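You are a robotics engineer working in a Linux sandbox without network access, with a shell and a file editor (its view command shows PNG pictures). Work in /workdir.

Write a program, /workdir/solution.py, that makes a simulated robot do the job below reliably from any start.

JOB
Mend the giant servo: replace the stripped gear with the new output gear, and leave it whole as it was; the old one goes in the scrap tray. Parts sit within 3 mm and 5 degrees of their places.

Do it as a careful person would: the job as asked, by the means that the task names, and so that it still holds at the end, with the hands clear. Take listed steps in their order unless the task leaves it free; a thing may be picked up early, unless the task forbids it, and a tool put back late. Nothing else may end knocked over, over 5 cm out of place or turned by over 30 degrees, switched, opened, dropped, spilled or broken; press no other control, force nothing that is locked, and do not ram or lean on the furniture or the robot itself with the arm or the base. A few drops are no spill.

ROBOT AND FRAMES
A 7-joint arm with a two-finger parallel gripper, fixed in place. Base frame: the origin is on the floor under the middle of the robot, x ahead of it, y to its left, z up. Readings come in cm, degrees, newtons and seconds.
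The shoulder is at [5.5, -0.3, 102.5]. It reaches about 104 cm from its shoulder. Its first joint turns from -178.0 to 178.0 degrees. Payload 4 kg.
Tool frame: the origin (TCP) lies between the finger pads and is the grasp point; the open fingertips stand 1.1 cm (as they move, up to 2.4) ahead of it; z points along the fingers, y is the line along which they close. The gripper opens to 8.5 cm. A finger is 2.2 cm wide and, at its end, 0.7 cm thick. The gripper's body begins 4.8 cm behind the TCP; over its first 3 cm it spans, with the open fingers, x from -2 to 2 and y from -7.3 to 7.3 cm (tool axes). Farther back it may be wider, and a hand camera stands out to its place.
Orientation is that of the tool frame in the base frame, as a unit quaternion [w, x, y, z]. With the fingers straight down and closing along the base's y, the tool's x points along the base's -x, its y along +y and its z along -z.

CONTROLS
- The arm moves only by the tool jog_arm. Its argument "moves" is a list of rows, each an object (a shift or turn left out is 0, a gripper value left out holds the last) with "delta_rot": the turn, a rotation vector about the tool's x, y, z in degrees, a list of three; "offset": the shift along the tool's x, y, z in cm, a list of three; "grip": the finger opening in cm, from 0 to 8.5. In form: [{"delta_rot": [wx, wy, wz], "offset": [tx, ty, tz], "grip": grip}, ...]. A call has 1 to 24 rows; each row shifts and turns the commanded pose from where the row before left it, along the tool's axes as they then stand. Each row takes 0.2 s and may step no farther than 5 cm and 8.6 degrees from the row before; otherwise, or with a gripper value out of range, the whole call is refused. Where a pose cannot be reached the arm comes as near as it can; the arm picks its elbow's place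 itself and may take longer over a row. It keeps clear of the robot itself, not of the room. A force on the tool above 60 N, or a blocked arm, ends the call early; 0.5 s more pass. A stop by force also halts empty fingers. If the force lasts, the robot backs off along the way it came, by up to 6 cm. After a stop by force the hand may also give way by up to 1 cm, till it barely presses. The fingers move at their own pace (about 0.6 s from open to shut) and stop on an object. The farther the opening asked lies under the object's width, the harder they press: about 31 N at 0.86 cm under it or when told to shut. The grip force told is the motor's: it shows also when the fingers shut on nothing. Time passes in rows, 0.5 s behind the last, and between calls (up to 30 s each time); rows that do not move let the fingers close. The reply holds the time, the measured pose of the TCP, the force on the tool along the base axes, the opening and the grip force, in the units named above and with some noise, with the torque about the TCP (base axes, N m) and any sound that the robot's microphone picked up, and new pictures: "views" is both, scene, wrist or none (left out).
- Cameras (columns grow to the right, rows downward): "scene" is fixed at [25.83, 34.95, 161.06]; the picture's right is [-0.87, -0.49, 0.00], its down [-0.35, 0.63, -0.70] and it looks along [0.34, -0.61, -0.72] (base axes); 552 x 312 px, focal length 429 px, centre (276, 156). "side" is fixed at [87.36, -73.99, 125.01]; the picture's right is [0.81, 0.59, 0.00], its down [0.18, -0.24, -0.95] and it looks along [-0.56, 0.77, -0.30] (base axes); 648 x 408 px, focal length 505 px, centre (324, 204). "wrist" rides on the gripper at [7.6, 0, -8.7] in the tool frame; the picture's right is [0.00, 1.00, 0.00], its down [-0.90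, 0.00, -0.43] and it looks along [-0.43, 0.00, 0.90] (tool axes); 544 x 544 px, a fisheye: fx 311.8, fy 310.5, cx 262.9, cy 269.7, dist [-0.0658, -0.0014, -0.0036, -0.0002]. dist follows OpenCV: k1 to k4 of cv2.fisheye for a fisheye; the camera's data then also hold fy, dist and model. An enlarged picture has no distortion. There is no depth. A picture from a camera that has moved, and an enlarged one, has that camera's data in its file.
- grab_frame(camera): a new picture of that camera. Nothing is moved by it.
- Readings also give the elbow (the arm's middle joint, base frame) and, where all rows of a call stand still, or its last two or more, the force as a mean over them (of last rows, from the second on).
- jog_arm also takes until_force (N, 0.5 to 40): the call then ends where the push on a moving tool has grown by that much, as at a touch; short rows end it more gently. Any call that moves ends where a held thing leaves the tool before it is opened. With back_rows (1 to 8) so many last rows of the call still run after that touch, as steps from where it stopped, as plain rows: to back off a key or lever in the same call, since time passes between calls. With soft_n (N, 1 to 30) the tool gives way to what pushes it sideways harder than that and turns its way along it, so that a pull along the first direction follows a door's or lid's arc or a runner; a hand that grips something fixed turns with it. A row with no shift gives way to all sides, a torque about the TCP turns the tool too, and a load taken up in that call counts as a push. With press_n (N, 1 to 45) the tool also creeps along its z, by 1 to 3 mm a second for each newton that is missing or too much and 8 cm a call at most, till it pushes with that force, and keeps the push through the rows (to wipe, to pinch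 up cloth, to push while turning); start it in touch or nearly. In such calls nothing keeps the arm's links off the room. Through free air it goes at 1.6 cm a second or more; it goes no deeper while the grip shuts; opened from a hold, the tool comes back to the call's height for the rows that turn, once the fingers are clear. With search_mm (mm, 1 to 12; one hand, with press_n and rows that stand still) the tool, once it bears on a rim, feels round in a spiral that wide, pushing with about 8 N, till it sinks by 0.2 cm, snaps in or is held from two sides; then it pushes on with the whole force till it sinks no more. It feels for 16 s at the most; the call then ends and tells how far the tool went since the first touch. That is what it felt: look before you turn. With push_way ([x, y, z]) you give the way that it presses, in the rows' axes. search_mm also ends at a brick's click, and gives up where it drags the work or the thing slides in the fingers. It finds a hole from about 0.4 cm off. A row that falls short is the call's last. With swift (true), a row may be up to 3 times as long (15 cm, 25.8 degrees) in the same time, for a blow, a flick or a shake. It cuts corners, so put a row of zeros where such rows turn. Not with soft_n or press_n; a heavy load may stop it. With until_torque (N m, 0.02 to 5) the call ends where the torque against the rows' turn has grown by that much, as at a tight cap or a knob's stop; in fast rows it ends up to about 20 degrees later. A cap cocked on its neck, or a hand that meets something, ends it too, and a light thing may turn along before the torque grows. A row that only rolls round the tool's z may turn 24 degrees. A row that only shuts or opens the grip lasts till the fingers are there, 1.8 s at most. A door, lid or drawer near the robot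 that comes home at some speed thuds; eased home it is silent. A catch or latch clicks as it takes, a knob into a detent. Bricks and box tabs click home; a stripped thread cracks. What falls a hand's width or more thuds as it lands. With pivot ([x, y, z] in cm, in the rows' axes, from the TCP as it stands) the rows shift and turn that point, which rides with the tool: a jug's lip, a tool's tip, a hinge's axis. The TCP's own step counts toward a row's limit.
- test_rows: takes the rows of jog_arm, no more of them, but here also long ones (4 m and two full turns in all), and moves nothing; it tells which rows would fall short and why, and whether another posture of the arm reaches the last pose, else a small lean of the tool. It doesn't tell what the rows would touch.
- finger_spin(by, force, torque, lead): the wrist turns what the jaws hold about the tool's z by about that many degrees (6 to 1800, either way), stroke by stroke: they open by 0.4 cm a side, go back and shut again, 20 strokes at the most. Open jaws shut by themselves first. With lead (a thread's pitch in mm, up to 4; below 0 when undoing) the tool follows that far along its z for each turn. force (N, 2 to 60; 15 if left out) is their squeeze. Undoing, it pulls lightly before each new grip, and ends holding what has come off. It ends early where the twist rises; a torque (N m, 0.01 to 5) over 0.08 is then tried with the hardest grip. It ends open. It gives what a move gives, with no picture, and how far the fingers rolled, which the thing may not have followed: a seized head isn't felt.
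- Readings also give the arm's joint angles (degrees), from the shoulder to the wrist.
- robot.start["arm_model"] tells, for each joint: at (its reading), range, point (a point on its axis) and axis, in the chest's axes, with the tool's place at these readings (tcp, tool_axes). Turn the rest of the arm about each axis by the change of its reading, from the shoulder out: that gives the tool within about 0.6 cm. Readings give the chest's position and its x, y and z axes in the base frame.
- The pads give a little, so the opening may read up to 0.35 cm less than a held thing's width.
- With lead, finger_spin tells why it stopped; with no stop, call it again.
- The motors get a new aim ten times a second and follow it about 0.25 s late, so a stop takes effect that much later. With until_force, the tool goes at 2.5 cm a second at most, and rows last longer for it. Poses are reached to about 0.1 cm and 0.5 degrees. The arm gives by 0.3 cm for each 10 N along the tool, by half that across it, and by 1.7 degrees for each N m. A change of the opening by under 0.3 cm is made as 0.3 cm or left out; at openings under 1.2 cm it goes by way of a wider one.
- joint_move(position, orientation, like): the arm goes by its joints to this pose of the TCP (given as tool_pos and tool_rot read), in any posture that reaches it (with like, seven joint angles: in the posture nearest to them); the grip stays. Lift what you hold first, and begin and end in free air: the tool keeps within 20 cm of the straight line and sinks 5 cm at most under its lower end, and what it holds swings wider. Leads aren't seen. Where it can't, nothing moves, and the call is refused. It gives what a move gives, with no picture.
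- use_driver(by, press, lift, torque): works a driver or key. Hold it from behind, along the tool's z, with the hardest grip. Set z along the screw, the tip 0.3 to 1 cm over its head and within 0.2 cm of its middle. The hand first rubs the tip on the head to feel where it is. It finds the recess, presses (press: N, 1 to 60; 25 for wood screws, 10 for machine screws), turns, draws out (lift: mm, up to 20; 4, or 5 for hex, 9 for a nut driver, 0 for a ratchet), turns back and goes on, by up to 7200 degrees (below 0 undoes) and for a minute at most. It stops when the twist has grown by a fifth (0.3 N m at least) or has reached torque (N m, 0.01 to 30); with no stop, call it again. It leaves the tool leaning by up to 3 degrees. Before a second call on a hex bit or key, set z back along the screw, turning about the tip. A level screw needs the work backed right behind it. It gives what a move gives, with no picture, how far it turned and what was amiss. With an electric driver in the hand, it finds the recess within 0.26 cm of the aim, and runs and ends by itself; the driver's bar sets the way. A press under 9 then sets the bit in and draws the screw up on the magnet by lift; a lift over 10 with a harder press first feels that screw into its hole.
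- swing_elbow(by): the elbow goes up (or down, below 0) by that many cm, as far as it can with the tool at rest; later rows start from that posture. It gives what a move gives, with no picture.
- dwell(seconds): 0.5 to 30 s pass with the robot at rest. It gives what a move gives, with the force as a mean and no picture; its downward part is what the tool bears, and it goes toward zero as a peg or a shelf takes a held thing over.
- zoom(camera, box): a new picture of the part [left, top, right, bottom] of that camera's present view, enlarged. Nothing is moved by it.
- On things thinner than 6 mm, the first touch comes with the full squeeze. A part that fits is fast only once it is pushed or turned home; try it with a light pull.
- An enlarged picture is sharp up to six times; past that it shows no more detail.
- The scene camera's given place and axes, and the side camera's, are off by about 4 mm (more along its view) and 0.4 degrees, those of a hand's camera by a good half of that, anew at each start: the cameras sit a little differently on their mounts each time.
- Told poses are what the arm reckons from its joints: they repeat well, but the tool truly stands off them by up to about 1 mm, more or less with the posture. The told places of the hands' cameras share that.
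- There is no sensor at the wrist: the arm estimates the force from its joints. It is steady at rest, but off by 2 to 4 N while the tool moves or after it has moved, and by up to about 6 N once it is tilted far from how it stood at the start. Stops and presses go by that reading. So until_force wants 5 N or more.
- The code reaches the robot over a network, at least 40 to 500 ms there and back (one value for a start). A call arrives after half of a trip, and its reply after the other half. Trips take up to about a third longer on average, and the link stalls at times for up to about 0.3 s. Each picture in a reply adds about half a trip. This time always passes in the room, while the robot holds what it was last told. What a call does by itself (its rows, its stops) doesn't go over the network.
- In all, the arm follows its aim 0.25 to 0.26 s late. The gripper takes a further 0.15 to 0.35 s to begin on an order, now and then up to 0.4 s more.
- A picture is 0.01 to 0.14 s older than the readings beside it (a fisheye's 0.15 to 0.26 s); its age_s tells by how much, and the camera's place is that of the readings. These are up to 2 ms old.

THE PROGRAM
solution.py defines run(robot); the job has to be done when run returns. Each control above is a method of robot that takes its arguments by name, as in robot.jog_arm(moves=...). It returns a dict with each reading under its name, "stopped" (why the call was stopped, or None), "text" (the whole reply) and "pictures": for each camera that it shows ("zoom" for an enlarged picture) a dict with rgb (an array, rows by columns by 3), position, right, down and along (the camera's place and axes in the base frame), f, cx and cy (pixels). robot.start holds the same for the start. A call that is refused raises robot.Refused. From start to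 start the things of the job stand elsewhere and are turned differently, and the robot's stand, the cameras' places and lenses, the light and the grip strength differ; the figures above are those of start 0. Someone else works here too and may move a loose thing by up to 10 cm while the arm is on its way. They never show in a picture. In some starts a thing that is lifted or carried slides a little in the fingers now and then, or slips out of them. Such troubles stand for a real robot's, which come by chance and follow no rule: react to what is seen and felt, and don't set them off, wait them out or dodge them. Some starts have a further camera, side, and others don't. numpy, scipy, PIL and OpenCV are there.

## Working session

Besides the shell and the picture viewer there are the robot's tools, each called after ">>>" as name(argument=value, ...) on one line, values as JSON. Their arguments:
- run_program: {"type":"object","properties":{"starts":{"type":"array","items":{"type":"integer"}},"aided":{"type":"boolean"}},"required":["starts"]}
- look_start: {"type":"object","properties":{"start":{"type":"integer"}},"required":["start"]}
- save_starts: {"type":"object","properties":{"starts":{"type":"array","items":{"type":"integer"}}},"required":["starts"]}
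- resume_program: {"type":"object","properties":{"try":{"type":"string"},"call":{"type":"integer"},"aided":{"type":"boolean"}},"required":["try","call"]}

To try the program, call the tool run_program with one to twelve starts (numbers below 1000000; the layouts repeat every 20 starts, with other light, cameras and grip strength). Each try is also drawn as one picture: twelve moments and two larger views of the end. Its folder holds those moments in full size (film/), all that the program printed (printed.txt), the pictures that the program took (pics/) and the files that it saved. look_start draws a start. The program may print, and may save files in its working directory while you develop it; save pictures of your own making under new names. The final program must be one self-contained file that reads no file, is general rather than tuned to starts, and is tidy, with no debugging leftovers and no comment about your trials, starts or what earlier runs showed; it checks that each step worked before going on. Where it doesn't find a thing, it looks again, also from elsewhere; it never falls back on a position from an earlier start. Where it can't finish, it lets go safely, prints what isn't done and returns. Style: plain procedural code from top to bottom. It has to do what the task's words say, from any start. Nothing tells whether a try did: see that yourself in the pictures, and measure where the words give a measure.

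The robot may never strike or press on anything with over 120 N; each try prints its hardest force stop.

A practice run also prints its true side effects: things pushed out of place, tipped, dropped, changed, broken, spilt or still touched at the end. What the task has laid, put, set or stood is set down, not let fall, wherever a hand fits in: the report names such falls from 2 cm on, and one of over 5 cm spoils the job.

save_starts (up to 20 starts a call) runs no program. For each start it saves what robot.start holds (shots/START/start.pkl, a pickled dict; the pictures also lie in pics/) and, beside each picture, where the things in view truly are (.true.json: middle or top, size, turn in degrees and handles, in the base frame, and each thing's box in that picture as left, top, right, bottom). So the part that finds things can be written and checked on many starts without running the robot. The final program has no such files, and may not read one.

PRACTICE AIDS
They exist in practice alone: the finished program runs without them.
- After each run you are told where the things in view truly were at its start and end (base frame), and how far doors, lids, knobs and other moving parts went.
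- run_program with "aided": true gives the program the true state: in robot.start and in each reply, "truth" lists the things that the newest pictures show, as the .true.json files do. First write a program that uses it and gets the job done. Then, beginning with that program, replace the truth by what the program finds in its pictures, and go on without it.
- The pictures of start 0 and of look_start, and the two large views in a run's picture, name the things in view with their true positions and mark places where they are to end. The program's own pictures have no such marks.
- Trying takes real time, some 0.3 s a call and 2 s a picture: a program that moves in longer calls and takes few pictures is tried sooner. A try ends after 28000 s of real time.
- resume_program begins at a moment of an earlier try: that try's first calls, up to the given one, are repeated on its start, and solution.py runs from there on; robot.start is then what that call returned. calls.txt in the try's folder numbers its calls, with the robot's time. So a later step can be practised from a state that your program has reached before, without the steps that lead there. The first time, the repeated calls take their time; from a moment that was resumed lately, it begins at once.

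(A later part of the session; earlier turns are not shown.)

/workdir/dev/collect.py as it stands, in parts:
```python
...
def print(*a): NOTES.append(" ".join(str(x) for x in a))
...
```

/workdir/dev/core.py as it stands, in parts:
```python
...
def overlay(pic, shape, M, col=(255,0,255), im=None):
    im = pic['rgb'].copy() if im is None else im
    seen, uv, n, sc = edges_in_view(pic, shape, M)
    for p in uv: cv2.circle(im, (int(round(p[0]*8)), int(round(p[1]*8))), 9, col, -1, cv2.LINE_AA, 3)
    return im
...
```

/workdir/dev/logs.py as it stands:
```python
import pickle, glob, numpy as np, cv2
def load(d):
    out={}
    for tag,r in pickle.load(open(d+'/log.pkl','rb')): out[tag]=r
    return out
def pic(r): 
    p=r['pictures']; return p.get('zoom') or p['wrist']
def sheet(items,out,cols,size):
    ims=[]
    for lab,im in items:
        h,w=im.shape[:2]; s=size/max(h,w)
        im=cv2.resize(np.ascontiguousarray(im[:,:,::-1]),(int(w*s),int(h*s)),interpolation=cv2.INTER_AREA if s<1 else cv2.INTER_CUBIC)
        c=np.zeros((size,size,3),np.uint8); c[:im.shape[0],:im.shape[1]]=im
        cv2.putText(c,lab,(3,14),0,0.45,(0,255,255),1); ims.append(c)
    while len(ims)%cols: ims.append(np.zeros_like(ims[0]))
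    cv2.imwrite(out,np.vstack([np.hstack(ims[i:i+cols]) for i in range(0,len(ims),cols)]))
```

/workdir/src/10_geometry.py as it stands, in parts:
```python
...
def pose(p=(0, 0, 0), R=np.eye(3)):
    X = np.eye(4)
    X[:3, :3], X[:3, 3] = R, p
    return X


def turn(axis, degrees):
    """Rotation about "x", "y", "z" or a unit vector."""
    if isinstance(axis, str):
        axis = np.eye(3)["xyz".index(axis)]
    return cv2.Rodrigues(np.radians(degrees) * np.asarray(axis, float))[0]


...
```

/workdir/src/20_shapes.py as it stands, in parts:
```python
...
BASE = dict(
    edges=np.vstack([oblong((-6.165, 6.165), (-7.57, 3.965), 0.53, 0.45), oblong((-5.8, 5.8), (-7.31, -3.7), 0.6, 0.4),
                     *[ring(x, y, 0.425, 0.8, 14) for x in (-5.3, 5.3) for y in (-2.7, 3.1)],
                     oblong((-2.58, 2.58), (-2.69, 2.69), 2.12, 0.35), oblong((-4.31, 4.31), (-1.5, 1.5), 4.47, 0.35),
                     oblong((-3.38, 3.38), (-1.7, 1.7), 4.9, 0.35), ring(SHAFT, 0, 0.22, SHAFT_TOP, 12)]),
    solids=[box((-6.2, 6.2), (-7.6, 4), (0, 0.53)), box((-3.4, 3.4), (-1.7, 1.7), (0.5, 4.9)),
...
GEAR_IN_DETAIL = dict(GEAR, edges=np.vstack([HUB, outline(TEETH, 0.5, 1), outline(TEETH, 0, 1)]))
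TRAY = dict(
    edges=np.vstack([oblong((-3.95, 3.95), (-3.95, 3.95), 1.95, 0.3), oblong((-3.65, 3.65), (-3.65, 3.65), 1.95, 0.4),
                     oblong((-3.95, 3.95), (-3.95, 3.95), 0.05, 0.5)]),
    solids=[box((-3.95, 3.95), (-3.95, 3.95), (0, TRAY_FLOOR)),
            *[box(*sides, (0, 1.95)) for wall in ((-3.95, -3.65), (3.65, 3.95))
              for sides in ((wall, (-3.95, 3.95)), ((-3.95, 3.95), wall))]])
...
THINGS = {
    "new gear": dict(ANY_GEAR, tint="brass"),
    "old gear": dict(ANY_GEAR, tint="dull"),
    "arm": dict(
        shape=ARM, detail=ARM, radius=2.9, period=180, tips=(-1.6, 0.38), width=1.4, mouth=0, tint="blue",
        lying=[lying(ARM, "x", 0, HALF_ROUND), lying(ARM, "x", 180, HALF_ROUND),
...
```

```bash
    return spots
E
cat > src/80_handling.py <<'E'
# ---------------------------------------------------------------- taking and putting

def open_and_withdraw(job, opening):
    """Let go, and draw the hand back along its fingers."""
    if job["held"]:
        job["at"][job["held"]] = tool_pose(job) @ job["in_hand"]
    job["held"] = None
    set_fingers(job, opening)
    move(job, backed(tool_pose(job), HOVER), 1.5)


def pick_up(job, name):
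    """One attempt to take a thing up, off the shaft or the bench; tells whether it is in the hand."""
    refused = job["refused"]
    for _ in range(4):
        if name in job["lost"]:
            find(job, name)
        X = job["at"][name]
        G, width = plan_grip(job, name, refused)
        set_fingers(job, width + 2)
        if not travel(job, backed(X @ G, HOVER)):
            refused.append(X @ G)
            continue
        Y = examine(job, name, X)
        if Y is None:
            refused.append(X @ G)
        elif np.all(apart(X, Y) < np.array([0.8, 10])):
            break
    else:
        return False
    T = Y @ G
    if move(job, backed(T, 2.5), 2.0) and move(job, T, 0.5, until_force=8):
        set_fingers(job, 0)
    if abs(job["reading"]["finger_gap"] - width) > 0.35:
        refused.append(T)
        open_and_withdraw(job, width + 2)
        return False
    job.update(held=name, width=width, in_hand=inv(tool_pose(job)) @ Y)
    job["mounted"].discard(name)
    on_shaft = underside(name, Y) > job["bench"] + 4
    rise = max(job["bench"] + SHAFT_TOP + 0.8 - underside(name, Y), 1.5) if on_shaft else 2.0
    if move(job, raised(tool_pose(job), rise), 0.5, until_force=30):
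        return True
    refused.append(T)
    job["lost"].add(name)
    open_and_withdraw(job, width + 2)
    return False


def put_down(job, spot):
    """Stand the held thing on a spot by feel, and tell whether it stands there."""
    T = plan_release(job, spot)
    if T is None or not travel(job, raised(T, 3)):
        return False
    check_grip(job)
    T = plan_release(job, spot)
    if T is None or not travel(job, raised(T, 1.2)):
        return False
    touch(job, raised(T, -1))
    if not job["held"]:
        return False
    if tool_pose(job)[2, 3] > T[2, 3] + 0.6:
        move(job, raised(tool_pose(job), 3), 1.5)
        return False
    open_and_withdraw(job, job["width"] + 1.2)
    return True


def set_aside(job):
    """Stand the held thing on a free spot of the bench, and tell whether it got there."""
    for _ in range(2):
        for spot in free_spots(job):
            if put_down(job, spot):
                return True
            if not job["held"]:
                return False
        travel(job, overview(job, job["servo"][:3, 3], 0, 20))
        survey(job)
        if not job["held"]:
            return False
    raise RuntimeError(f"there is no room for the {job['held']}")


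def line_up(job, seat, rise):
    """Bring the held part right over its seat by sight. Returns the tool's pose for the seat, or None."""
    for _ in range(2):
        if not check_grip(job):
            return None
        T = check_servo(job) @ seat @ inv(job["in_hand"])
        off = apart(tool_pose(job), raised(T, rise))
        for _ in range(3):
            if not move(job, raised(T, rise), 1.0):
                return None
            if norm((T - tool_pose(job))[:2, 3]) < 0.04:
                break
        if off[0] < 0.15 and off[1] < 1.5:
            break
    return T


def put_on(job):
    """Lower the held part over the shaft and let go of it there; tells whether it went on."""
    name, opening = job["held"], job["width"] + 1.2
    seat = plan_seat(job, name, job["in_hand"], opening)
    if seat is None:
        return False
    clear = SHAFT_TOP + 0.5 - seat[2, 3]
    if not travel(job, raised(job["servo"] @ seat @ inv(job["in_hand"]), clear + 1.2)):
        return False
    for nudge in ((0, 0), (0, 0), (0.09, 0), (-0.09, 0), (0, 0.09), (0, -0.09)):
        T = line_up(job, pose([*nudge, 0]) @ seat, clear - THINGS[name]["mouth"])
        if T is None:
            break
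        touch(job, raised(T, -0.4))
        if not job["held"]:
            break
        if tool_pose(job)[2, 3] - T[2, 3] < 0.55:
            open_and_withdraw(job, opening)
            return True
        if not move(job, raised(T, clear - THINGS[name]["mouth"]), 0.5):
            break
    if job["held"]:
        move(job, raised(tool_pose(job), clear), 1.0)
    return False


def misfit_of(job, name):
    """How far a part stands beside and above its seat, and how far it is turned; None if it is not seen there."""
    seat = check_servo(job) @ job["seats"][name]
    X = examine(job, name, job["at"][name], 1.0)
    if X is None:
        return None
    top = [0, 0, 2 * middle_of(THINGS[name]["shape"])[2]]
    shift = apply(X, top) - apply(seat, top)
    period = THINGS[name]["period"]
    yaw = 0.0 if "gear" in name else (heading(X[:3, 0]) - heading(seat[:3, 0]) + period / 2) % period - period / 2
    return np.array([norm(shift[:2]), shift[2], abs(yaw), tilt_of(X)])


def press_home(job, name):
    """Press a part that rests on its seat with the fingertips, harder and harder, and tell whether it clicked."""
    gap = 1.3 if name == "cover" else 0.0
    top = job["servo"] @ job["seats"][name] @ pose([0, 0, 2 * middle_of(THINGS[name]["shape"])[2] + fingertips(gap)])
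    T = min((top @ pose(R=turn("z", spin) @ DOWN) for spin in (0, 180)), key=lambda T: apart(T, tool_pose(job))[1])
    set_fingers(job, gap)
    job["clicked"] = False
    if travel(job, raised(T, 1.2)) and touch(job, raised(T, -0.6)) and tool_pose(job)[2, 3] < T[2, 3] + 0.5:
        for force in range(14, 40, 4):
            if not job["clicked"]:
                jog(job, [STILL] * 6, press_n=force)
    move(job, raised(tool_pose(job), 3), 1.0)
    set_fingers(job, THINGS[name]["width"] + 2)
    return job["clicked"]
E
cat > src/90_job.py <<'E'
# ---------------------------------------------------------------- the job

ATTEMPTS = 10


def take_stock(job):
    """Find and measure the servo, note how its arm stands, and find the new gear and the tray."""
    locate_servo(job)
    calibrate(job)
    for name in job["mounted"]:
        job["at"][name] = job["servo"] @ job["seats"][name]
    set_fingers(job, 8.5)
    arm = examine(job, "arm", job["at"]["arm"], 1.0)
    if arm is not None:
        job["seats"]["arm"][:3, :3] = levelled(inv(job["servo"]) @ arm)[:3, :3]
    find(job, "tray")
    find(job, "new gear")


def take_off(job, name):
    for _ in range(ATTEMPTS):
        if pick_up(job, name) and set_aside(job):
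            return
        if name in job["lost"]:
            find(job, name)
            if underside(name, job["at"][name]) < job["bench"] + 0.3:
                return
    raise RuntimeError(f"the {name} did not come off")


def scrap(job, name):
    """Stand a thing in the tray, and see that it is there."""
    for _ in range(ATTEMPTS):
        if job["held"] or pick_up(job, name):
            tray = job["at"]["tray"]
            heading_now = levelled(tool_pose(job))[:3, :3] @ DOWN
            for height in (TRAVEL_HEIGHT, 8):
                if job["held"] and travel(job, aimed(job, apply(tray, [0, 0, height]), heading_now)):
                    examine(job, "tray", tray)
                    if "tray" in job["lost"]:
                        find(job, "tray")
                    tray = job["at"]["tray"]
            if job["held"] and put_down(job, apply(tray, [0, 0, TRAY_FLOOR])):
                examine(job, name, job["at"][name])
        if not job["held"]:
            if name in job["lost"]:
                find(job, name)
            examine(job, "tray", job["at"]["tray"])
            if "tray" in job["lost"]:
                find(job, "tray")
            if in_tray(job, centre_of(name, job["at"][name])):
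                return
    raise RuntimeError(f"the {name} did not get into the tray")


def fit(job, name):
    """Put a part on the servo, see that it sits right, and press it home if it is of the kind that clicks."""
    for _ in range(ATTEMPTS):
        if not pick_up(job, name):
            continue
        if not (check_grip(job) and put_on(job)):
            if job["held"] and set_aside(job):
                examine(job, name, job["at"][name])
            continue
        misfit = misfit_of(job, name)
        if misfit is None or np.any(misfit > [0.25, 0.5, 3, 7]):
            continue
        if "gear" not in name:
            if not press_home(job, name):
                continue
            misfit = misfit_of(job, name)
        if misfit is not None and np.all(misfit < [0.2, 0.25, 3.5, 7]):
            job["mounted"].add(name)
            return
    raise RuntimeError(f"the {name} did not go home")


def clear_away(job):
    """Put down what the hand still holds and lift the hand clear."""
    if job["held"]:
        try:
            set_aside(job)
        except RuntimeError:
            touch(job, pose([*tool_pose(job)[:2, 3], job["bench"]], tool_pose(job)[:3, :3]))
            open_and_withdraw(job, job["width"] + 1.2)
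    tool = tool_pose(job)
    move(job, aimed(job, np.r_[tool[:2, 3], max(tool[2, 3], job["bench"] + 22)], tool[:3, :3]))


def new_job(robot):
    """All that the program knows, as it stands at the start."""
    start, arm = robot.start, robot.start["arm_model"]
    joints = np.array([arm["point"][1], arm["point"][3], arm["point"][5], arm["tcp"]])
    gear_seat = pose([SHAFT, 0, 6.3])
    job = dict(
        robot=robot, reading=start, lens=start["pictures"]["wrist"], camera_fix=pose(), wood=None,
        shoulder=np.array(start["chest position"]) + [*arm["point"][0][:2], joints[0, 2]],
        links=norm(np.diff(joints, axis=0), axis=1), bench=86.0,
        seats={"old gear": gear_seat, "new gear": gear_seat, "cover": pose([0, 0, 5]), "arm": pose([SHAFT, 0, 8.1], turn("z", 90))},
        mounted={"old gear", "cover", "arm"}, at={}, lost=set(), refused=[], held=None, clicked=False)
    job["mount"] = inv(tool_pose(job)) @ told_camera(job["lens"])
    return job


def run(robot):
    job = new_job(robot)
    steps = [("find the parts", take_stock),
             ("take the arm off", take_off, "arm"),
             ("take the cover off", take_off, "cover"),
             ("put the stripped gear in the scrap tray", scrap, "old gear"),
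             ("fit the new gear", fit, "new gear"),
             ("put the cover back", fit, "cover"),
             ("put the arm back", fit, "arm")]
    for done, (_, step, *part) in enumerate(steps):
        try:
            job["refused"] = []
            step(job, *part)
        except (RuntimeError, robot.Refused) as trouble:
            print(f"Stopped, because {trouble}. Not done: {', '.join(step[0] for step in steps[done:])}.")
            break
    else:
        print("The servo is mended and closed, and the stripped gear is in the scrap tray.")
    clear_away(job)
E
cat > dev/wrap.py <<'E'


# ======== development wrapper (never part of the final file)
import pickle as _pk, time as _tm, traceback as _tb
_N, _P, _S = [], [], dict(depth=0, truth={}, last=None)
_NAMES = {"new gear": "output gear", "old gear": "stripped gear", "arm": "output arm", "cover": "gear cover", "tray": "scrap tray"}
def _say(*a): _N.append("  " * _S["depth"] + " ".join(str(x) for x in a))
def _r(v, n=2): return np.round(np.asarray(v, float), n).tolist()
def _px(X): return f"{_r(X[:3, 3])} h{heading(X[:3, 0]):.1f} t{tilt_of(X):.1f}"
def _tr(name, X):
    a = _S["truth"].get(_NAMES[name])
    if not a: return ""
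    return f" TRUE d{_r(centre_of(name, X) - a['centre'])} dyaw{wrap(heading(X[:3, 0]) - a['yaw'] - (90 if name == 'arm' else 0)):.0f} tilt{a['tilt']}"
class _Robot:
    def __init__(s, r): s.r, s.start, s.Refused, s.n = r, r.start, r.Refused, 0
    def __getattr__(s, k):
        def call(**kw):
            r = getattr(s.r, k)(**kw); s.n += 1
            if "pictures" in r and r["pictures"] and "truth" in r:
                _S["truth"] = {a["name"]: a for a in r["truth"] if "centre" in a}
            if k == "jog_arm":
                ex = [l[:150] for l in r["text"].split("\n") if not l.startswith(("t:", "tool_", "ft_force", "wrist_t", "finger_gap", "grip_force", "joint", "elbow", "chest", "mean", "stopped in", "truth"))]
                if ex or r["stopped"] or "press_n" in kw:
                    st = r["stopped"] or ""
                    _say(f"#{s.n} t{r['t']}", r["tool_pos"], "F", r["ft_force"], "gap", r["finger_gap"], kw.get("press_n", ""), "TOUCH" if "as much as was asked" in st else st[:200], ex or "")
            return r
        return call
def _hook(name, after=None, before=None):
    f = globals()[name]
    def g(*a, **k):
        if before:
            _say(before(*a, **k)); _S["depth"] += 1
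        try: out = f(*a, **k)
        finally:
            if before: _S["depth"] -= 1
        if after:
            m = after(out, *a, **k)
            if m: _say(m)
        return out
    globals()[name] = g
def _keep(pic, job, point=None, half=0, at=None):
    _P.append(dict({k: v for k, v in pic.items() if k != "rgb"}, jpg=cv2.imencode(".jpg", pic["rgb"][:, :, ::-1], [1, 96])[1], at=at, tool=tool_pose(job), truth=_S["truth"], fits=[], call=job["robot"].n,
                   gap=job["reading"]["finger_gap"]))
def _fit(out, pic, shape, *a):
    if _P: _P[-1]["fits"].append((out[0][0], out[0][1]))
    _S["last"] = out[0][1]
def _best(): return f"p{len(_P) - 1} share {_P[-1]['fits'][0][1]:.2f}/{_P[-1]['fits'][-1][1]:.2f}"
def _filled(out, *a): _S["filled"] = out
_hook("look", _keep); _hook("settle", _fit); _hook("filled", _filled)
_hook("examine", lambda Y, job, name, X, *a: f"examine {name} {_best()} fill {_S.pop('filled', -1):.2f} " + (f"NONE at {_r(X[:3, 3], 1)}" if Y is None else _px(Y) + _tr(name, Y)))
_hook("check_grip", lambda ok, job: f"grip {ok} {_best()} H {_r(job['in_hand'][:3, 3])} z{_r(job['in_hand'][:3, 2])}" + _tr(job["held"], tool_pose(job) @ job["in_hand"]))
_hook("check_servo", lambda X, job: f"servo {_best()} shaft {_r(apply(X, [SHAFT, 0, 9]) - apply(job['servo'], [SHAFT, 0, 9]))}")
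_hook("fit_servo", lambda o, job, X: f"fit_servo {_best()} {_px(o[1])}")
_hook("calibrate", lambda o, job: f"calibrated {_px(job['servo'])} fix {_r(job['camera_fix'][:3, 3])} {_r(rotvec(job['camera_fix'][:3, :3]))}")
_hook("misfit_of", lambda o, job, name: f"misfit {name} {None if o is None else _r(o)}")
_hook("plan_grip", lambda o, job, name, *a: f"plan_grip {name} w{o[1]} lean {tilt_of(job['at'][name] @ o[0] @ pose(R=DOWN)):.0f} post {_r(posture(job, job['at'][name] @ o[0]), 0)}")
_hook("plan_release", lambda T, job, spot: f"plan_release S{_r(apply(inv(job['servo']), spot), 1)} " + ("None" if T is None else f"z {T[2, 3]:.2f} tilt {tilt_of(T @ job['in_hand']):.0f} lean {tilt_of(T @ pose(R=DOWN)):.0f}"))
_hook("line_up", lambda T, job, *a: "line_up " + ("None" if T is None else f"T {_r(T[:3, 3])} off {_r((tool_pose(job) - T)[:2, 3])}"))
_hook("lose", lambda o, job: "LOST " + str(job["lost"]))
_hook("travel", lambda ok, job, T: None if ok else f"TRAVEL FAILED {_r(apart(tool_pose(job), T))} joints {job['reading']['joint angles']} post {_r(posture(job, T), 0)}")
for _n in ("find", "pick_up", "set_aside", "put_on", "press_home", "take_off", "scrap", "fit"):
    _hook(_n, (lambda n: lambda out, *a: None if out in (None, True) else f"-> {n} {out}")(_n), (lambda n: lambda job, *a: f"{n} {' '.join(a)} #{job['robot'].n} t{job['reading']['t']}")(_n))
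_new_job = new_job
def new_job(robot):
    _S["job"] = _new_job(robot); return _S["job"]
_run = run
def run(robot):
    t0 = _tm.process_time()
    try: _run(_Robot(robot))
    except Exception: _say(_tb.format_exc()); print(_tb.format_exc()[-600:])
    finally:
        job = _S["job"]
        _say("cpu", round(_tm.process_time() - t0), "t", job["reading"]["t"], "pics", len(_P), "calls", job["robot"].n)
        open("notes.txt", "w").write("\n".join(_N) + "\n")
        _pk.dump(dict(pics=_P, job={k: v for k, v in job.items() if k not in ("robot", "reading", "lens")}), open("log.pkl", "wb"))
E
cat > dev/build.sh <<'E'
#!/bin/bash
cd /workdir
python3 - "$@" <<'P'
import glob,sys
s="\n\n".join(open(f).read() for f in sorted(glob.glob('src/*.py')))
for extra in sys.argv[1:]: s+=open(f'dev/{extra}.py').read()
open('solution.py','w').write(s); compile(s,'solution.py','exec'); print(len(s.splitlines()),'lines')
P
E
chmod +x dev/build.sh; dev/build.sh wrap; python3 -m pyflakes solution.py 2>&1 | head
```

```text
1326 lines
python3.13: No module named pyflakes
```

>>> run_program(starts=[0], aided=true)

```text
start 0: the program ran to its end; ended at 312 s after 208 calls; force stops 0; side effects: none; picture: runs/009_start0/film.png
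truly, at the start (base frame, cm): output gear middle [55.1, -5.6, 86.7], turned 136.0 degrees; gear cover middle [64.0, -2.5, 92.5], turned -90.0 degrees; output arm middle [64.0, -4.1, 94.7], turned -90.0 degrees; scrap tray top [66.5, -16.0, 86.4], turned -90.0 degrees; vice screw bar middle [42.5, -33.0, 90.6], turned to 0.0 degrees (shut 0.0, open -200.0); vice jaw middle [50.0, -33.0, 93.0], slid to 0.0 (shut 0.0, open 8.0)
truly, at the end (base frame, cm): output gear middle [64.0, -4.1, 93.0], turned 56.0 degrees; gear cover middle [64.0, -2.5, 92.5], turned -90.0 degrees; output arm middle [64.0, -4.1, 94.7], turned -90.0 degrees; stripped gear middle [66.5, -16.1, 87.1], turned -69.0 degrees; scrap tray top [66.5, -16.0, 86.4], turned -90.0 degrees; scrap tray middle [66.5, -16.0, 87.0], turned -90.0 degrees; bench scale tare button middle [78.9, -7.0, 87.9], slid to -0.0 (shut 0.0, open 0.2); spare part peg middle [66.5, 10.0, 87.2], turned -90.0 degrees; flux brush middle [78.8, -16.5, 86.4], turned 90.0 degrees; bench scale middle [87.5, -1.5, 86.9], turned -90.0 degrees; test servo lead middle [81.4, 11.8, 86.1]; green splitter board middle [85.0, -16.0, 86.7], turned -90.0 degrees; servo horn middle [81.9, 18.8, 90.1], turned to 20.0 degrees (shut -62.0, open 62.0); soldering iron middle [87.7, -26.0, 90.3], turned -90.0 degrees; vice jaw middle [50.0, -33.0, 93.0], slid to 0.0 (shut 0.0, open 8.0); black test servo middle [81.5, 20.0, 87.9], turned -90.0 degrees
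truly, parts that move: vice screw bar turns from 0 (shut) to -200 (open) degrees: 0 at the start, 0 to 0 on the way, 0 at the end; vice jaw slides from 0 (shut) to 80 (open) mm: 0 at the start, 0 to 0 on the way, 0 at the end; bench scale tare button slides from 0 (shut) to 2 (open) mm: -0 at the start, -0 to -0 on the way, -0 at the end; servo horn turns from -62 (shut) to 62 (open) degrees: 20 at the start, 20 to 20 on the way, 20 at the end; aileron trim knob turns from -90 (shut) to 90 (open) degrees: -0 at the start, -0 to -0 on the way, -0 at the end; tester knob turns from -120 (shut) to 120 (open) degrees: -0 at the start, -0 to -0 on the way, -0 at the end; tester switch turns from -12 (shut) to 12 (open) degrees: -12 at the start, -12 to -12 on the way, -12 at the end
The servo is mended and closed, and the stripped gear is in the scrap tray.
```

```bash
cd /workdir && wc -l src/*.py && cut -c1-190 runs/009_start0/notes.txt
```

```text
   11 src/00_head.py
  135 src/10_geometry.py
  128 src/20_shapes.py
  126 src/30_fit.py
  148 src/40_search.py
   95 src/50_motion.py
  174 src/60_looking.py
  140 src/70_planning.py
  153 src/80_handling.py
  123 src/90_job.py
 1233 total
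fit_servo p1 share 0.90/0.90 [63.74, -2.65, 86.35] h-90.2 t0.1
fit_servo p2 share 0.86/0.86 [64.1, -2.77, 86.4] h-90.3 t0.1
fit_servo p3 share 0.87/0.87 [63.76, -2.26, 86.38] h-90.2 t0.1
fit_servo p4 share 0.85/0.85 [63.76, -2.66, 86.37] h-90.2 t0.1
#14 t40.2 [63.97, -0.66, 96.5] F [-1.6, -1.2, 1.0] gap 0.0  TOUCH 
calibrated [64.03, -2.46, 86.05] h-90.2 t0.0 fix [-0.16, -0.34, 0.2] [0.08, -0.06, -0.02]
examine arm p5 share 0.93/0.93 fill 0.85 [63.97, -4.05, 94.09] h-0.2 t1.3 TRUE d[-0.03, 0.04, 0.04] dyaw-0 tilt0
find tray #17 t43.2
  examine tray p7 share 0.38/0.65 fill 0.99 [66.13, -16.59, 85.01] h0.1 t2.0 TRUE d[-0.38, -0.56, -1.02] dyaw90 tilt0
find new gear #21 t46.0
  examine new gear p9 share 0.20/0.88 fill 0.91 [55.12, -5.53, 86.07] h8.9 t0.5 TRUE d[0.02, 0.07, 0.07] dyaw-127 tilt0
take_off arm #25 t50.9
  pick_up arm #25 t50.9
    plan_grip arm w1.4 lean 1 post [62.0, 1.0, 77.0, 5.0]
    examine arm p10 share 0.77/0.77 fill 0.87 [64.04, -4.04, 94.19] h-0.2 t1.3 TRUE d[0.03, 0.05, 0.14] dyaw-0 tilt0
    #32 t64.4 [62.44, -4.11, 98.54] F [-0.4, -0.7, 1.1] gap 1.41   ['heard: pop']
  set_aside  #32 t64.4
    plan_release S[12.5, -9.0, 0.0] z 88.84 tilt 0 lean 0
    grip True p11 share 0.79/0.79 H [1.52, -0.09, 2.83] z[0.03, -0.0, -1.0] TRUE d[-0.01, 0.06, 0.08] dyaw-0 tilt1
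    plan_release S[12.5, -9.0, 0.0] z 88.84 tilt 0 lean 1
    #38 t73.7 [53.41, -14.99, 88.86] F [-1.6, -0.2, 1.1] gap 1.41  TOUCH 
take_off cover #40 t76.8
  pick_up cover #40 t76.8
    plan_grip cover w3.4 lean 0 post [62.0, 0.0, 74.0, -88.0]
    examine cover p12 share 0.94/0.94 fill 0.86 [64.02, -2.46, 91.07] h-90.2 t0.3 TRUE d[0.02, 0.05, 0.1] dyaw-0 tilt0
    #49 t92.8 [64.01, -2.37, 99.13] F [-1.0, 0.5, 0.2] gap 3.39   ['heard: pop']
  set_aside  #49 t92.8
    plan_release S[-18.5, -4.9, 0.0] z 89.39 tilt 0 lean 0
    grip True p13 share 0.81/0.81 H [0.06, -0.09, 3.36] z[0.0, -0.0, -1.0] TRUE d[0.03, 0.04, 0.02] dyaw-0 tilt0
    plan_release S[-18.5, -4.9, 0.0] z 89.41 tilt 0 lean 0
    #55 t102.5 [59.18, 16.1, 89.39] F [-1.1, 0.4, 1.4] gap 3.39  TOUCH 
scrap old gear #57 t105.6
  pick_up old gear #57 t105.6
    plan_grip old gear w1.35 lean 0 post [63.0, 0.0, 76.0, -71.0]
    examine old gear p14 share 0.64/0.63 fill 0.85 [64.03, -4.03, 92.36] h-86.9 t0.3 TRUE d[0.03, 0.06, 0.06] dyaw3 tilt0
  examine tray p15 share 0.49/0.62 fill 1.00 [66.36, -15.35, 84.77] h0.3 t4.6 TRUE d[-0.08, 0.6, -1.26] dyaw90 tilt0
  examine tray p16 share 0.49/0.67 fill 0.96 [66.44, -15.59, 84.41] h-0.1 t1.8 TRUE d[-0.04, 0.44, -1.61] dyaw90 tilt0
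  plan_release S[13.1, 2.5, -1.2] None
  examine tray p17 share 0.56/0.51 fill 1.00 [66.41, -15.46, 84.21] h-0.2 t1.0 TRUE d[-0.08, 0.53, -1.81] dyaw90 tilt0
  examine tray p18 share 0.62/0.67 fill 0.91 [66.77, -15.65, 84.37] h-0.1 t2.4 TRUE d[0.3, 0.38, -1.66] dyaw90 tilt0
  plan_release S[13.2, 2.8, -1.3] None
  examine tray p19 share 0.46/0.58 fill 1.00 [66.36, -15.53, 84.98] h-0.3 t0.5 TRUE d[-0.14, 0.46, -1.04] dyaw90 tilt0
  examine tray p20 share 0.56/0.61 fill 0.98 [66.48, -15.74, 85.45] h-0.6 t2.6 TRUE d[-0.06, 0.24, -0.58] dyaw89 tilt0
  plan_release S[13.3, 2.5, -0.2] z 89.00 tilt 0 lean 0
  grip True p21 share 0.81/0.81 H [0.11, -0.08, 3.14] z[-0.0, -0.01, -1.0] TRUE d[0.08, 0.08, 0.07] dyaw3 tilt0
  plan_release S[13.3, 2.5, -0.2] z 88.99 tilt 0 lean 0
  #86 t154.7 [66.3, -15.75, 89.62] F [-0.4, -0.8, -0.5] gap 1.31  TOUCH 
  examine tray p22 share 0.54/0.69 fill 0.95 [66.13, -15.78, 85.24] h-0.4 t3.3 TRUE d[-0.37, 0.17, -0.79] dyaw90 tilt0
  examine tray p23 share 0.46/0.62 fill 0.99 [66.3, -15.65, 85.35] h-0.2 t0.4 TRUE d[-0.2, 0.35, -0.68] dyaw90 tilt0
  plan_release S[13.2, 2.3, -0.3] z 88.89 tilt 0 lean 0
  grip True p24 share 0.77/0.77 H [0.12, -0.06, 3.12] z[0.0, -0.0, -1.0] TRUE d[0.04, 0.02, 0.09] dyaw13 tilt1
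  plan_release S[13.2, 2.3, -0.3] z 88.86 tilt 0 lean 0
  #95 t166.5 [66.17, -15.64, 89.63] F [-0.7, 0.5, 0.2] gap 1.31  TOUCH 
  examine tray p25 share 0.56/0.65 fill 0.97 [66.3, -15.7, 85.73] h-0.2 t5.4 TRUE d[-0.11, 0.28, -0.3] dyaw90 tilt0
  examine tray p26 share 0.48/0.70 fill 0.92 [66.52, -15.98, 85.78] h-0.4 t1.6 TRUE d[0.01, -0.01, -0.25] dyaw90 tilt0
  plan_release S[13.5, 2.5, 0.1] z 89.29 tilt 0 lean 0
  grip True p27 share 0.80/0.80 H [0.08, -0.05, 3.12] z[0.01, -0.01, -1.0] TRUE d[-0.0, 0.08, 0.07] dyaw24 tilt0
  plan_release S[13.5, 2.5, 0.1] z 89.30 tilt 0 lean 1
  #104 t179.4 [66.39, -15.98, 89.6] F [-0.2, 0.5, 2.4] gap 1.31  TOUCH 
  examine old gear p28 share 0.74/0.74 fill 0.74 [66.54, -16.03, 86.45] h-45.4 t0.0 TRUE d[0.04, 0.07, 0.05] dyaw24 tilt0
  examine tray p29 share 0.57/0.63 fill 0.93 [66.42, -15.72, 85.9] h-0.4 t1.4 TRUE d[-0.11, 0.27, -0.13] dyaw90 tilt0
fit new gear #108 t182.5
  pick_up new gear #108 t182.5
    plan_grip new gear w1.35 lean 0 post [53.0, 0.0, 57.0, -15.0]
    examine new gear p30 share 0.89/0.89 fill 0.94 [55.11, -5.55, 86.03] h8.8 t0.2 TRUE d[0.01, 0.05, 0.03] dyaw-127 tilt0
  grip True p31 share 0.84/0.84 H [-0.07, -0.09, 3.16] z[-0.0, 0.02, -1.0] TRUE d[0.05, 0.02, 0.1] dyaw-127 tilt1
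  put_on  #118 t199.5
    grip True p32 share 0.83/0.83 H [-0.13, -0.04, 3.17] z[-0.0, 0.03, -1.0] TRUE d[0.03, 0.07, 0.07] dyaw-117 tilt0
    servo p33 share 0.94/0.94 shaft [0.01, 0.03, 0.01]
    grip True p34 share 0.83/0.83 H [-0.1, -0.04, 3.17] z[-0.0, 0.02, -1.0] TRUE d[0.06, 0.04, 0.04] dyaw-116 tilt0
    servo p35 share 0.94/0.94 shaft [0.03, 0.01, 0.0]
    line_up T [64.04, -4.16, 95.52] off [-0.0, 0.02]
    #129 t214.9 [64.05, -4.12, 95.51] F [-0.7, -1.2, 1.7] gap 1.28  TOUCH 
  servo p36 share 0.90/0.90 shaft [0.01, 0.03, -0.02]
  examine new gear p37 share 0.84/0.84 fill 0.94 [64.04, -4.01, 92.35] h-60.4 t0.2 TRUE d[0.04, 0.09, 0.05] dyaw-116 tilt0
  misfit new gear [0.02, 0.03, 0.0, 0.17]
fit cover #133 t217.7
  pick_up cover #133 t217.7
    plan_grip cover w3.4 lean 0 post [58.0, 0.0, 63.0, -77.0]
    examine cover p38 share 0.93/0.93 fill 0.87 [59.27, 16.06, 86.06] h-60.0 t0.1 TRUE d[0.07, 0.06, 0.09] dyaw0 tilt0
  grip True p39 share 0.83/0.83 H [-0.08, -0.07, 3.32] z[0.01, 0.0, -1.0] TRUE d[0.04, 0.11, 0.06] dyaw-0 tilt0
  put_on  #143 t231.2
    grip True p40 share 0.84/0.84 H [-0.12, -0.03, 3.36] z[0.01, 0.0, -1.0] TRUE d[0.03, 0.11, -0.01] dyaw-0 tilt0
    servo p41 share 0.86/0.86 shaft [0.02, 0.03, -0.01]
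    grip True p42 share 0.86/0.86 H [-0.07, -0.04, 3.35] z[0.01, 0.0, -1.0] TRUE d[0.08, 0.08, 0.03] dyaw-0 tilt0
    servo p43 share 0.96/0.96 shaft [0.01, -0.0, -0.03]
    line_up T [63.99, -2.5, 94.37] off [-0.03, 0.0]
    #155 t246.0 [63.98, -2.52, 94.5] F [-0.6, -0.3, 1.5] gap 3.39  TOUCH 
  servo p44 share 0.55/0.55 shaft [0.04, 0.01, -0.02]
  examine cover p45 share 0.93/0.93 fill 0.84 [64.03, -2.5, 91.19] h-89.9 t0.4 TRUE d[0.04, 0.01, 0.02] dyaw0 tilt0
  misfit cover [0.04, 0.16, 0.28, 0.41]
  press_home cover #159 t249.3
    #162 t254.4 [64.07, -2.48, 96.63] F [-1.5, -1.2, 2.0] gap 1.28  TOUCH 
    #163 t256.2 [64.15, -2.47, 96.58] F [-4.8, -1.1, 14.1] gap 1.31 14  
    #164 t257.9 [64.14, -2.47, 96.57] F [-4.6, -0.8, 18.3] gap 1.31 18  
    #165 t259.7 [64.16, -2.46, 96.55] F [-5.3, -0.6, 22.1] gap 1.36 22  
    #166 t261.5 [64.13, -2.45, 96.47] F [-5.7, 0.2, 26.3] gap 1.36 26  ['heard: snap']
  servo p46 share 0.53/0.53 shaft [-0.0, 0.01, -0.01]
  examine cover p47 share 0.94/0.94 fill 0.84 [64.02, -2.47, 91.08] h-90.1 t0.4 TRUE d[0.03, 0.04, 0.1] dyaw-0 tilt0
  misfit cover [0.01, 0.04, 0.13, 0.41]
fit arm #170 t264.9
  pick_up arm #170 t264.9
    plan_grip arm w1.4 lean 0 post [52.0, 0.0, 56.0, 17.0]
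    examine arm p48 share 0.95/0.95 fill 0.87 [55.05, -14.96, 86.04] h-0.4 t0.9 TRUE d[0.05, 0.05, 0.09] dyaw-0 tilt0
  grip True p49 share 0.75/0.75 H [1.46, -0.04, 2.78] z[0.01, -0.0, -1.0] TRUE d[0.07, 0.07, 0.02] dyaw-0 tilt0
  put_on  #180 t279.4
    grip True p50 share 0.79/0.79 H [1.47, -0.07, 2.78] z[0.01, -0.0, -1.0] TRUE d[0.05, 0.08, 0.02] dyaw-0 tilt1
    servo p51 share 0.87/0.87 shaft [0.02, 0.0, 0.01]
    grip True p52 share 0.82/0.82 H [1.49, -0.07, 2.72] z[-0.0, -0.0, -1.0] TRUE d[0.06, 0.09, 0.07] dyaw-0 tilt1
    servo p53 share 0.84/0.84 shaft [0.02, -0.0, 0.0]
    line_up T [62.56, -4.13, 96.88] off [-0.0, 0.04]
    #194 t295.2 [62.57, -4.11, 97.03] F [0.1, -0.1, 1.5] gap 1.41  TOUCH 
  servo p54 share 0.75/0.75 shaft [0.01, -0.01, -0.01]
  examine arm p55 share 0.82/0.82 fill 0.85 [64.03, -4.09, 94.31] h-0.3 t0.3 TRUE d[0.02, 0.01, 0.06] dyaw-0 tilt0
  misfit arm [0.02, 0.17, 0.14, 0.35]
  press_home arm #198 t298.2
    #201 t303.1 [64.03, -4.07, 97.92] F [0.4, 0.8, 1.8] gap 0.0  TOUCH 
    #202 t304.9 [64.04, -4.05, 97.89] F [-2.7, 0.8, 13.8] gap 0.0 14  
    #203 t306.7 [64.02, -4.03, 97.81] F [-3.4, -0.3, 17.6] gap 0.0 18  ['heard: snap']
  servo p56 share 0.71/0.71 shaft [0.04, 0.0, 0.0]
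  examine arm p57 share 0.87/0.87 fill 0.90 [64.04, -4.05, 94.15] h-0.3 t0.1 TRUE d[0.04, 0.05, 0.1] dyaw-0 tilt0
  misfit arm [0.02, -0.0, 0.08, 0.07]
cpu 51 t 311.7 pics 58 calls 208
```

View /workdir/runs/009_start0/film.png

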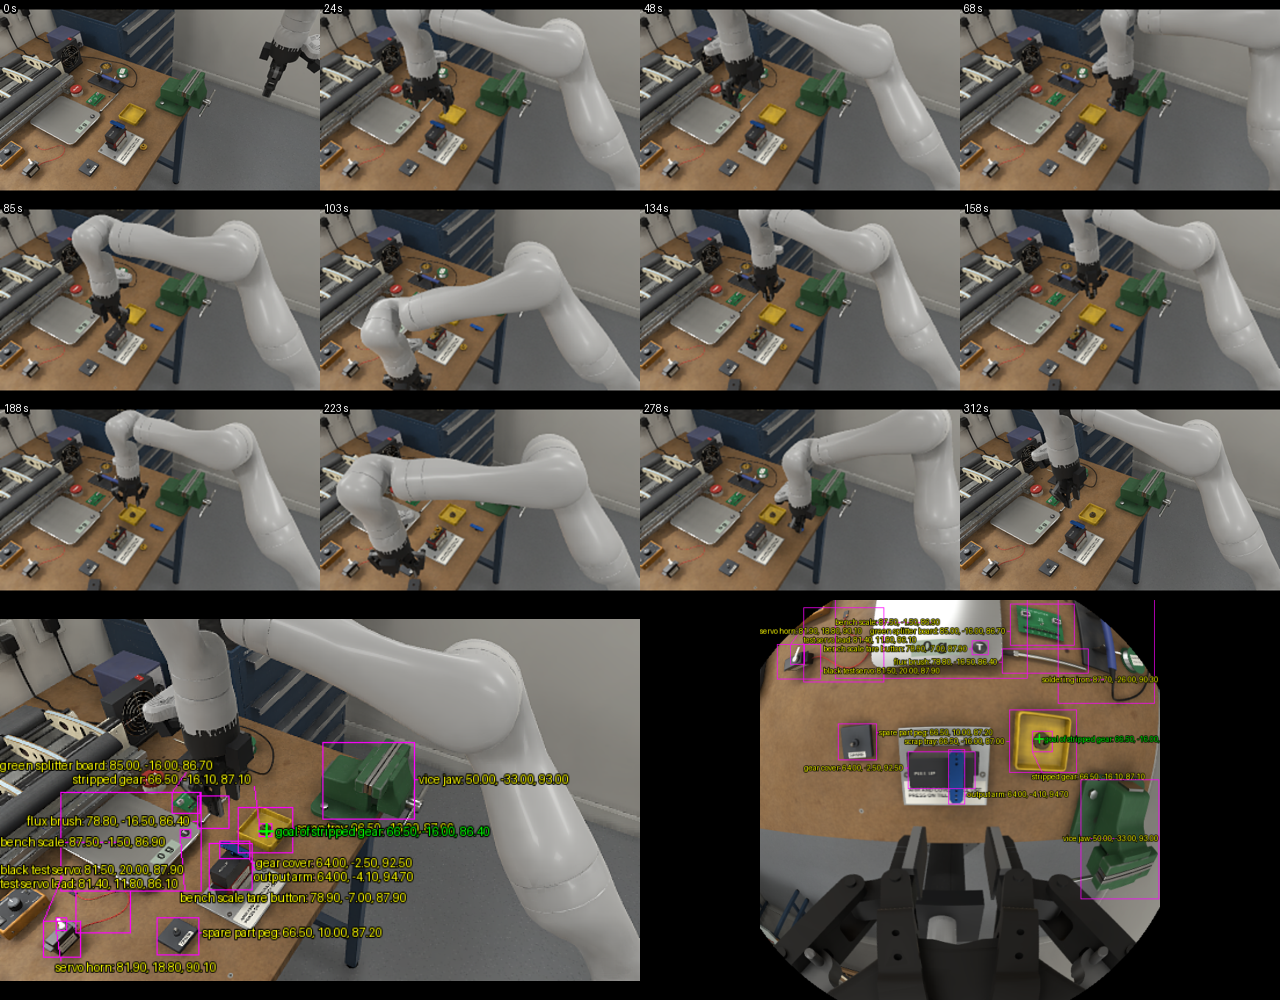

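```bash
cd /workdir && cat > dev/lg.py <<'E'
import sys; sys.path.insert(0,'/workdir/dev')
from core import *
def loadrun(d):
    L=pickle.load(open(d+'/log.pkl','rb'))
    for p in L['pics']: p['rgb']=np.ascontiguousarray(cv2.imdecode(p['jpg'],1)[:,:,::-1])
    return L['pics'],L['job']
def shape_for(p,job):
    if p['at'] in THINGS: return THINGS[p['at']]['detail']
    return BASE
if __name__=='__main__':
    d=sys.argv[1]; P,job=loadrun(d); items=[]
    for k in sys.argv[4:]:
        if k=='map':
            items.append(('map',np.dstack([job['clutter'][::-1]*255]*3).astype(np.uint8))); continue
        raw=k.endswith('r'); p=P[int(k.rstrip('r'))]; im=p['rgb']
        if p['fits'] and not raw: im=overlay(p,shape_for(p,job),inv(p['camera'])@p['fits'][-1][0])
        items.append((f"{k} {p['at']} "+(f"{p['fits'][-1][1]:.2f}" if p['fits'] else ''),im))
    sheet(items,'/workdir/dev/s.png',int(sys.argv[2]),int(sys.argv[3]))
E
python3 - <<'E'
import sys; sys.path.insert(0,'/workdir/dev')
from lg import *
P,job=loadrun('runs/009_start0')
X=pose([66.5+.03,-16+.04,86.05],turn('z',0))
items=[(str(k),overlay(P[k],TRAY,inv(P[k]['camera'])@X)) for k in (7,15,16,29)]+[('14',overlay(P[14],GEAR_IN_DETAIL,inv(P[14]['camera'])@P[14]['fits'][-1][0])),('map',np.dstack([job['clutter'][::-1]*255]*3).astype(np.uint8))]
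sheet(items,'dev/s.png',3,640)
print([ (k,v) for k,v in P[29]['truth']['scrap tray'].items()])
E
```

```text
[('name', 'scrap tray'), ('centre', [66.5, -16.0, 87.0]), ('size', [8.0, 8.0, 2.0]), ('yaw', -90.0), ('tilt', 0), ('foot_top_z', [86.0, 88.0])]
```

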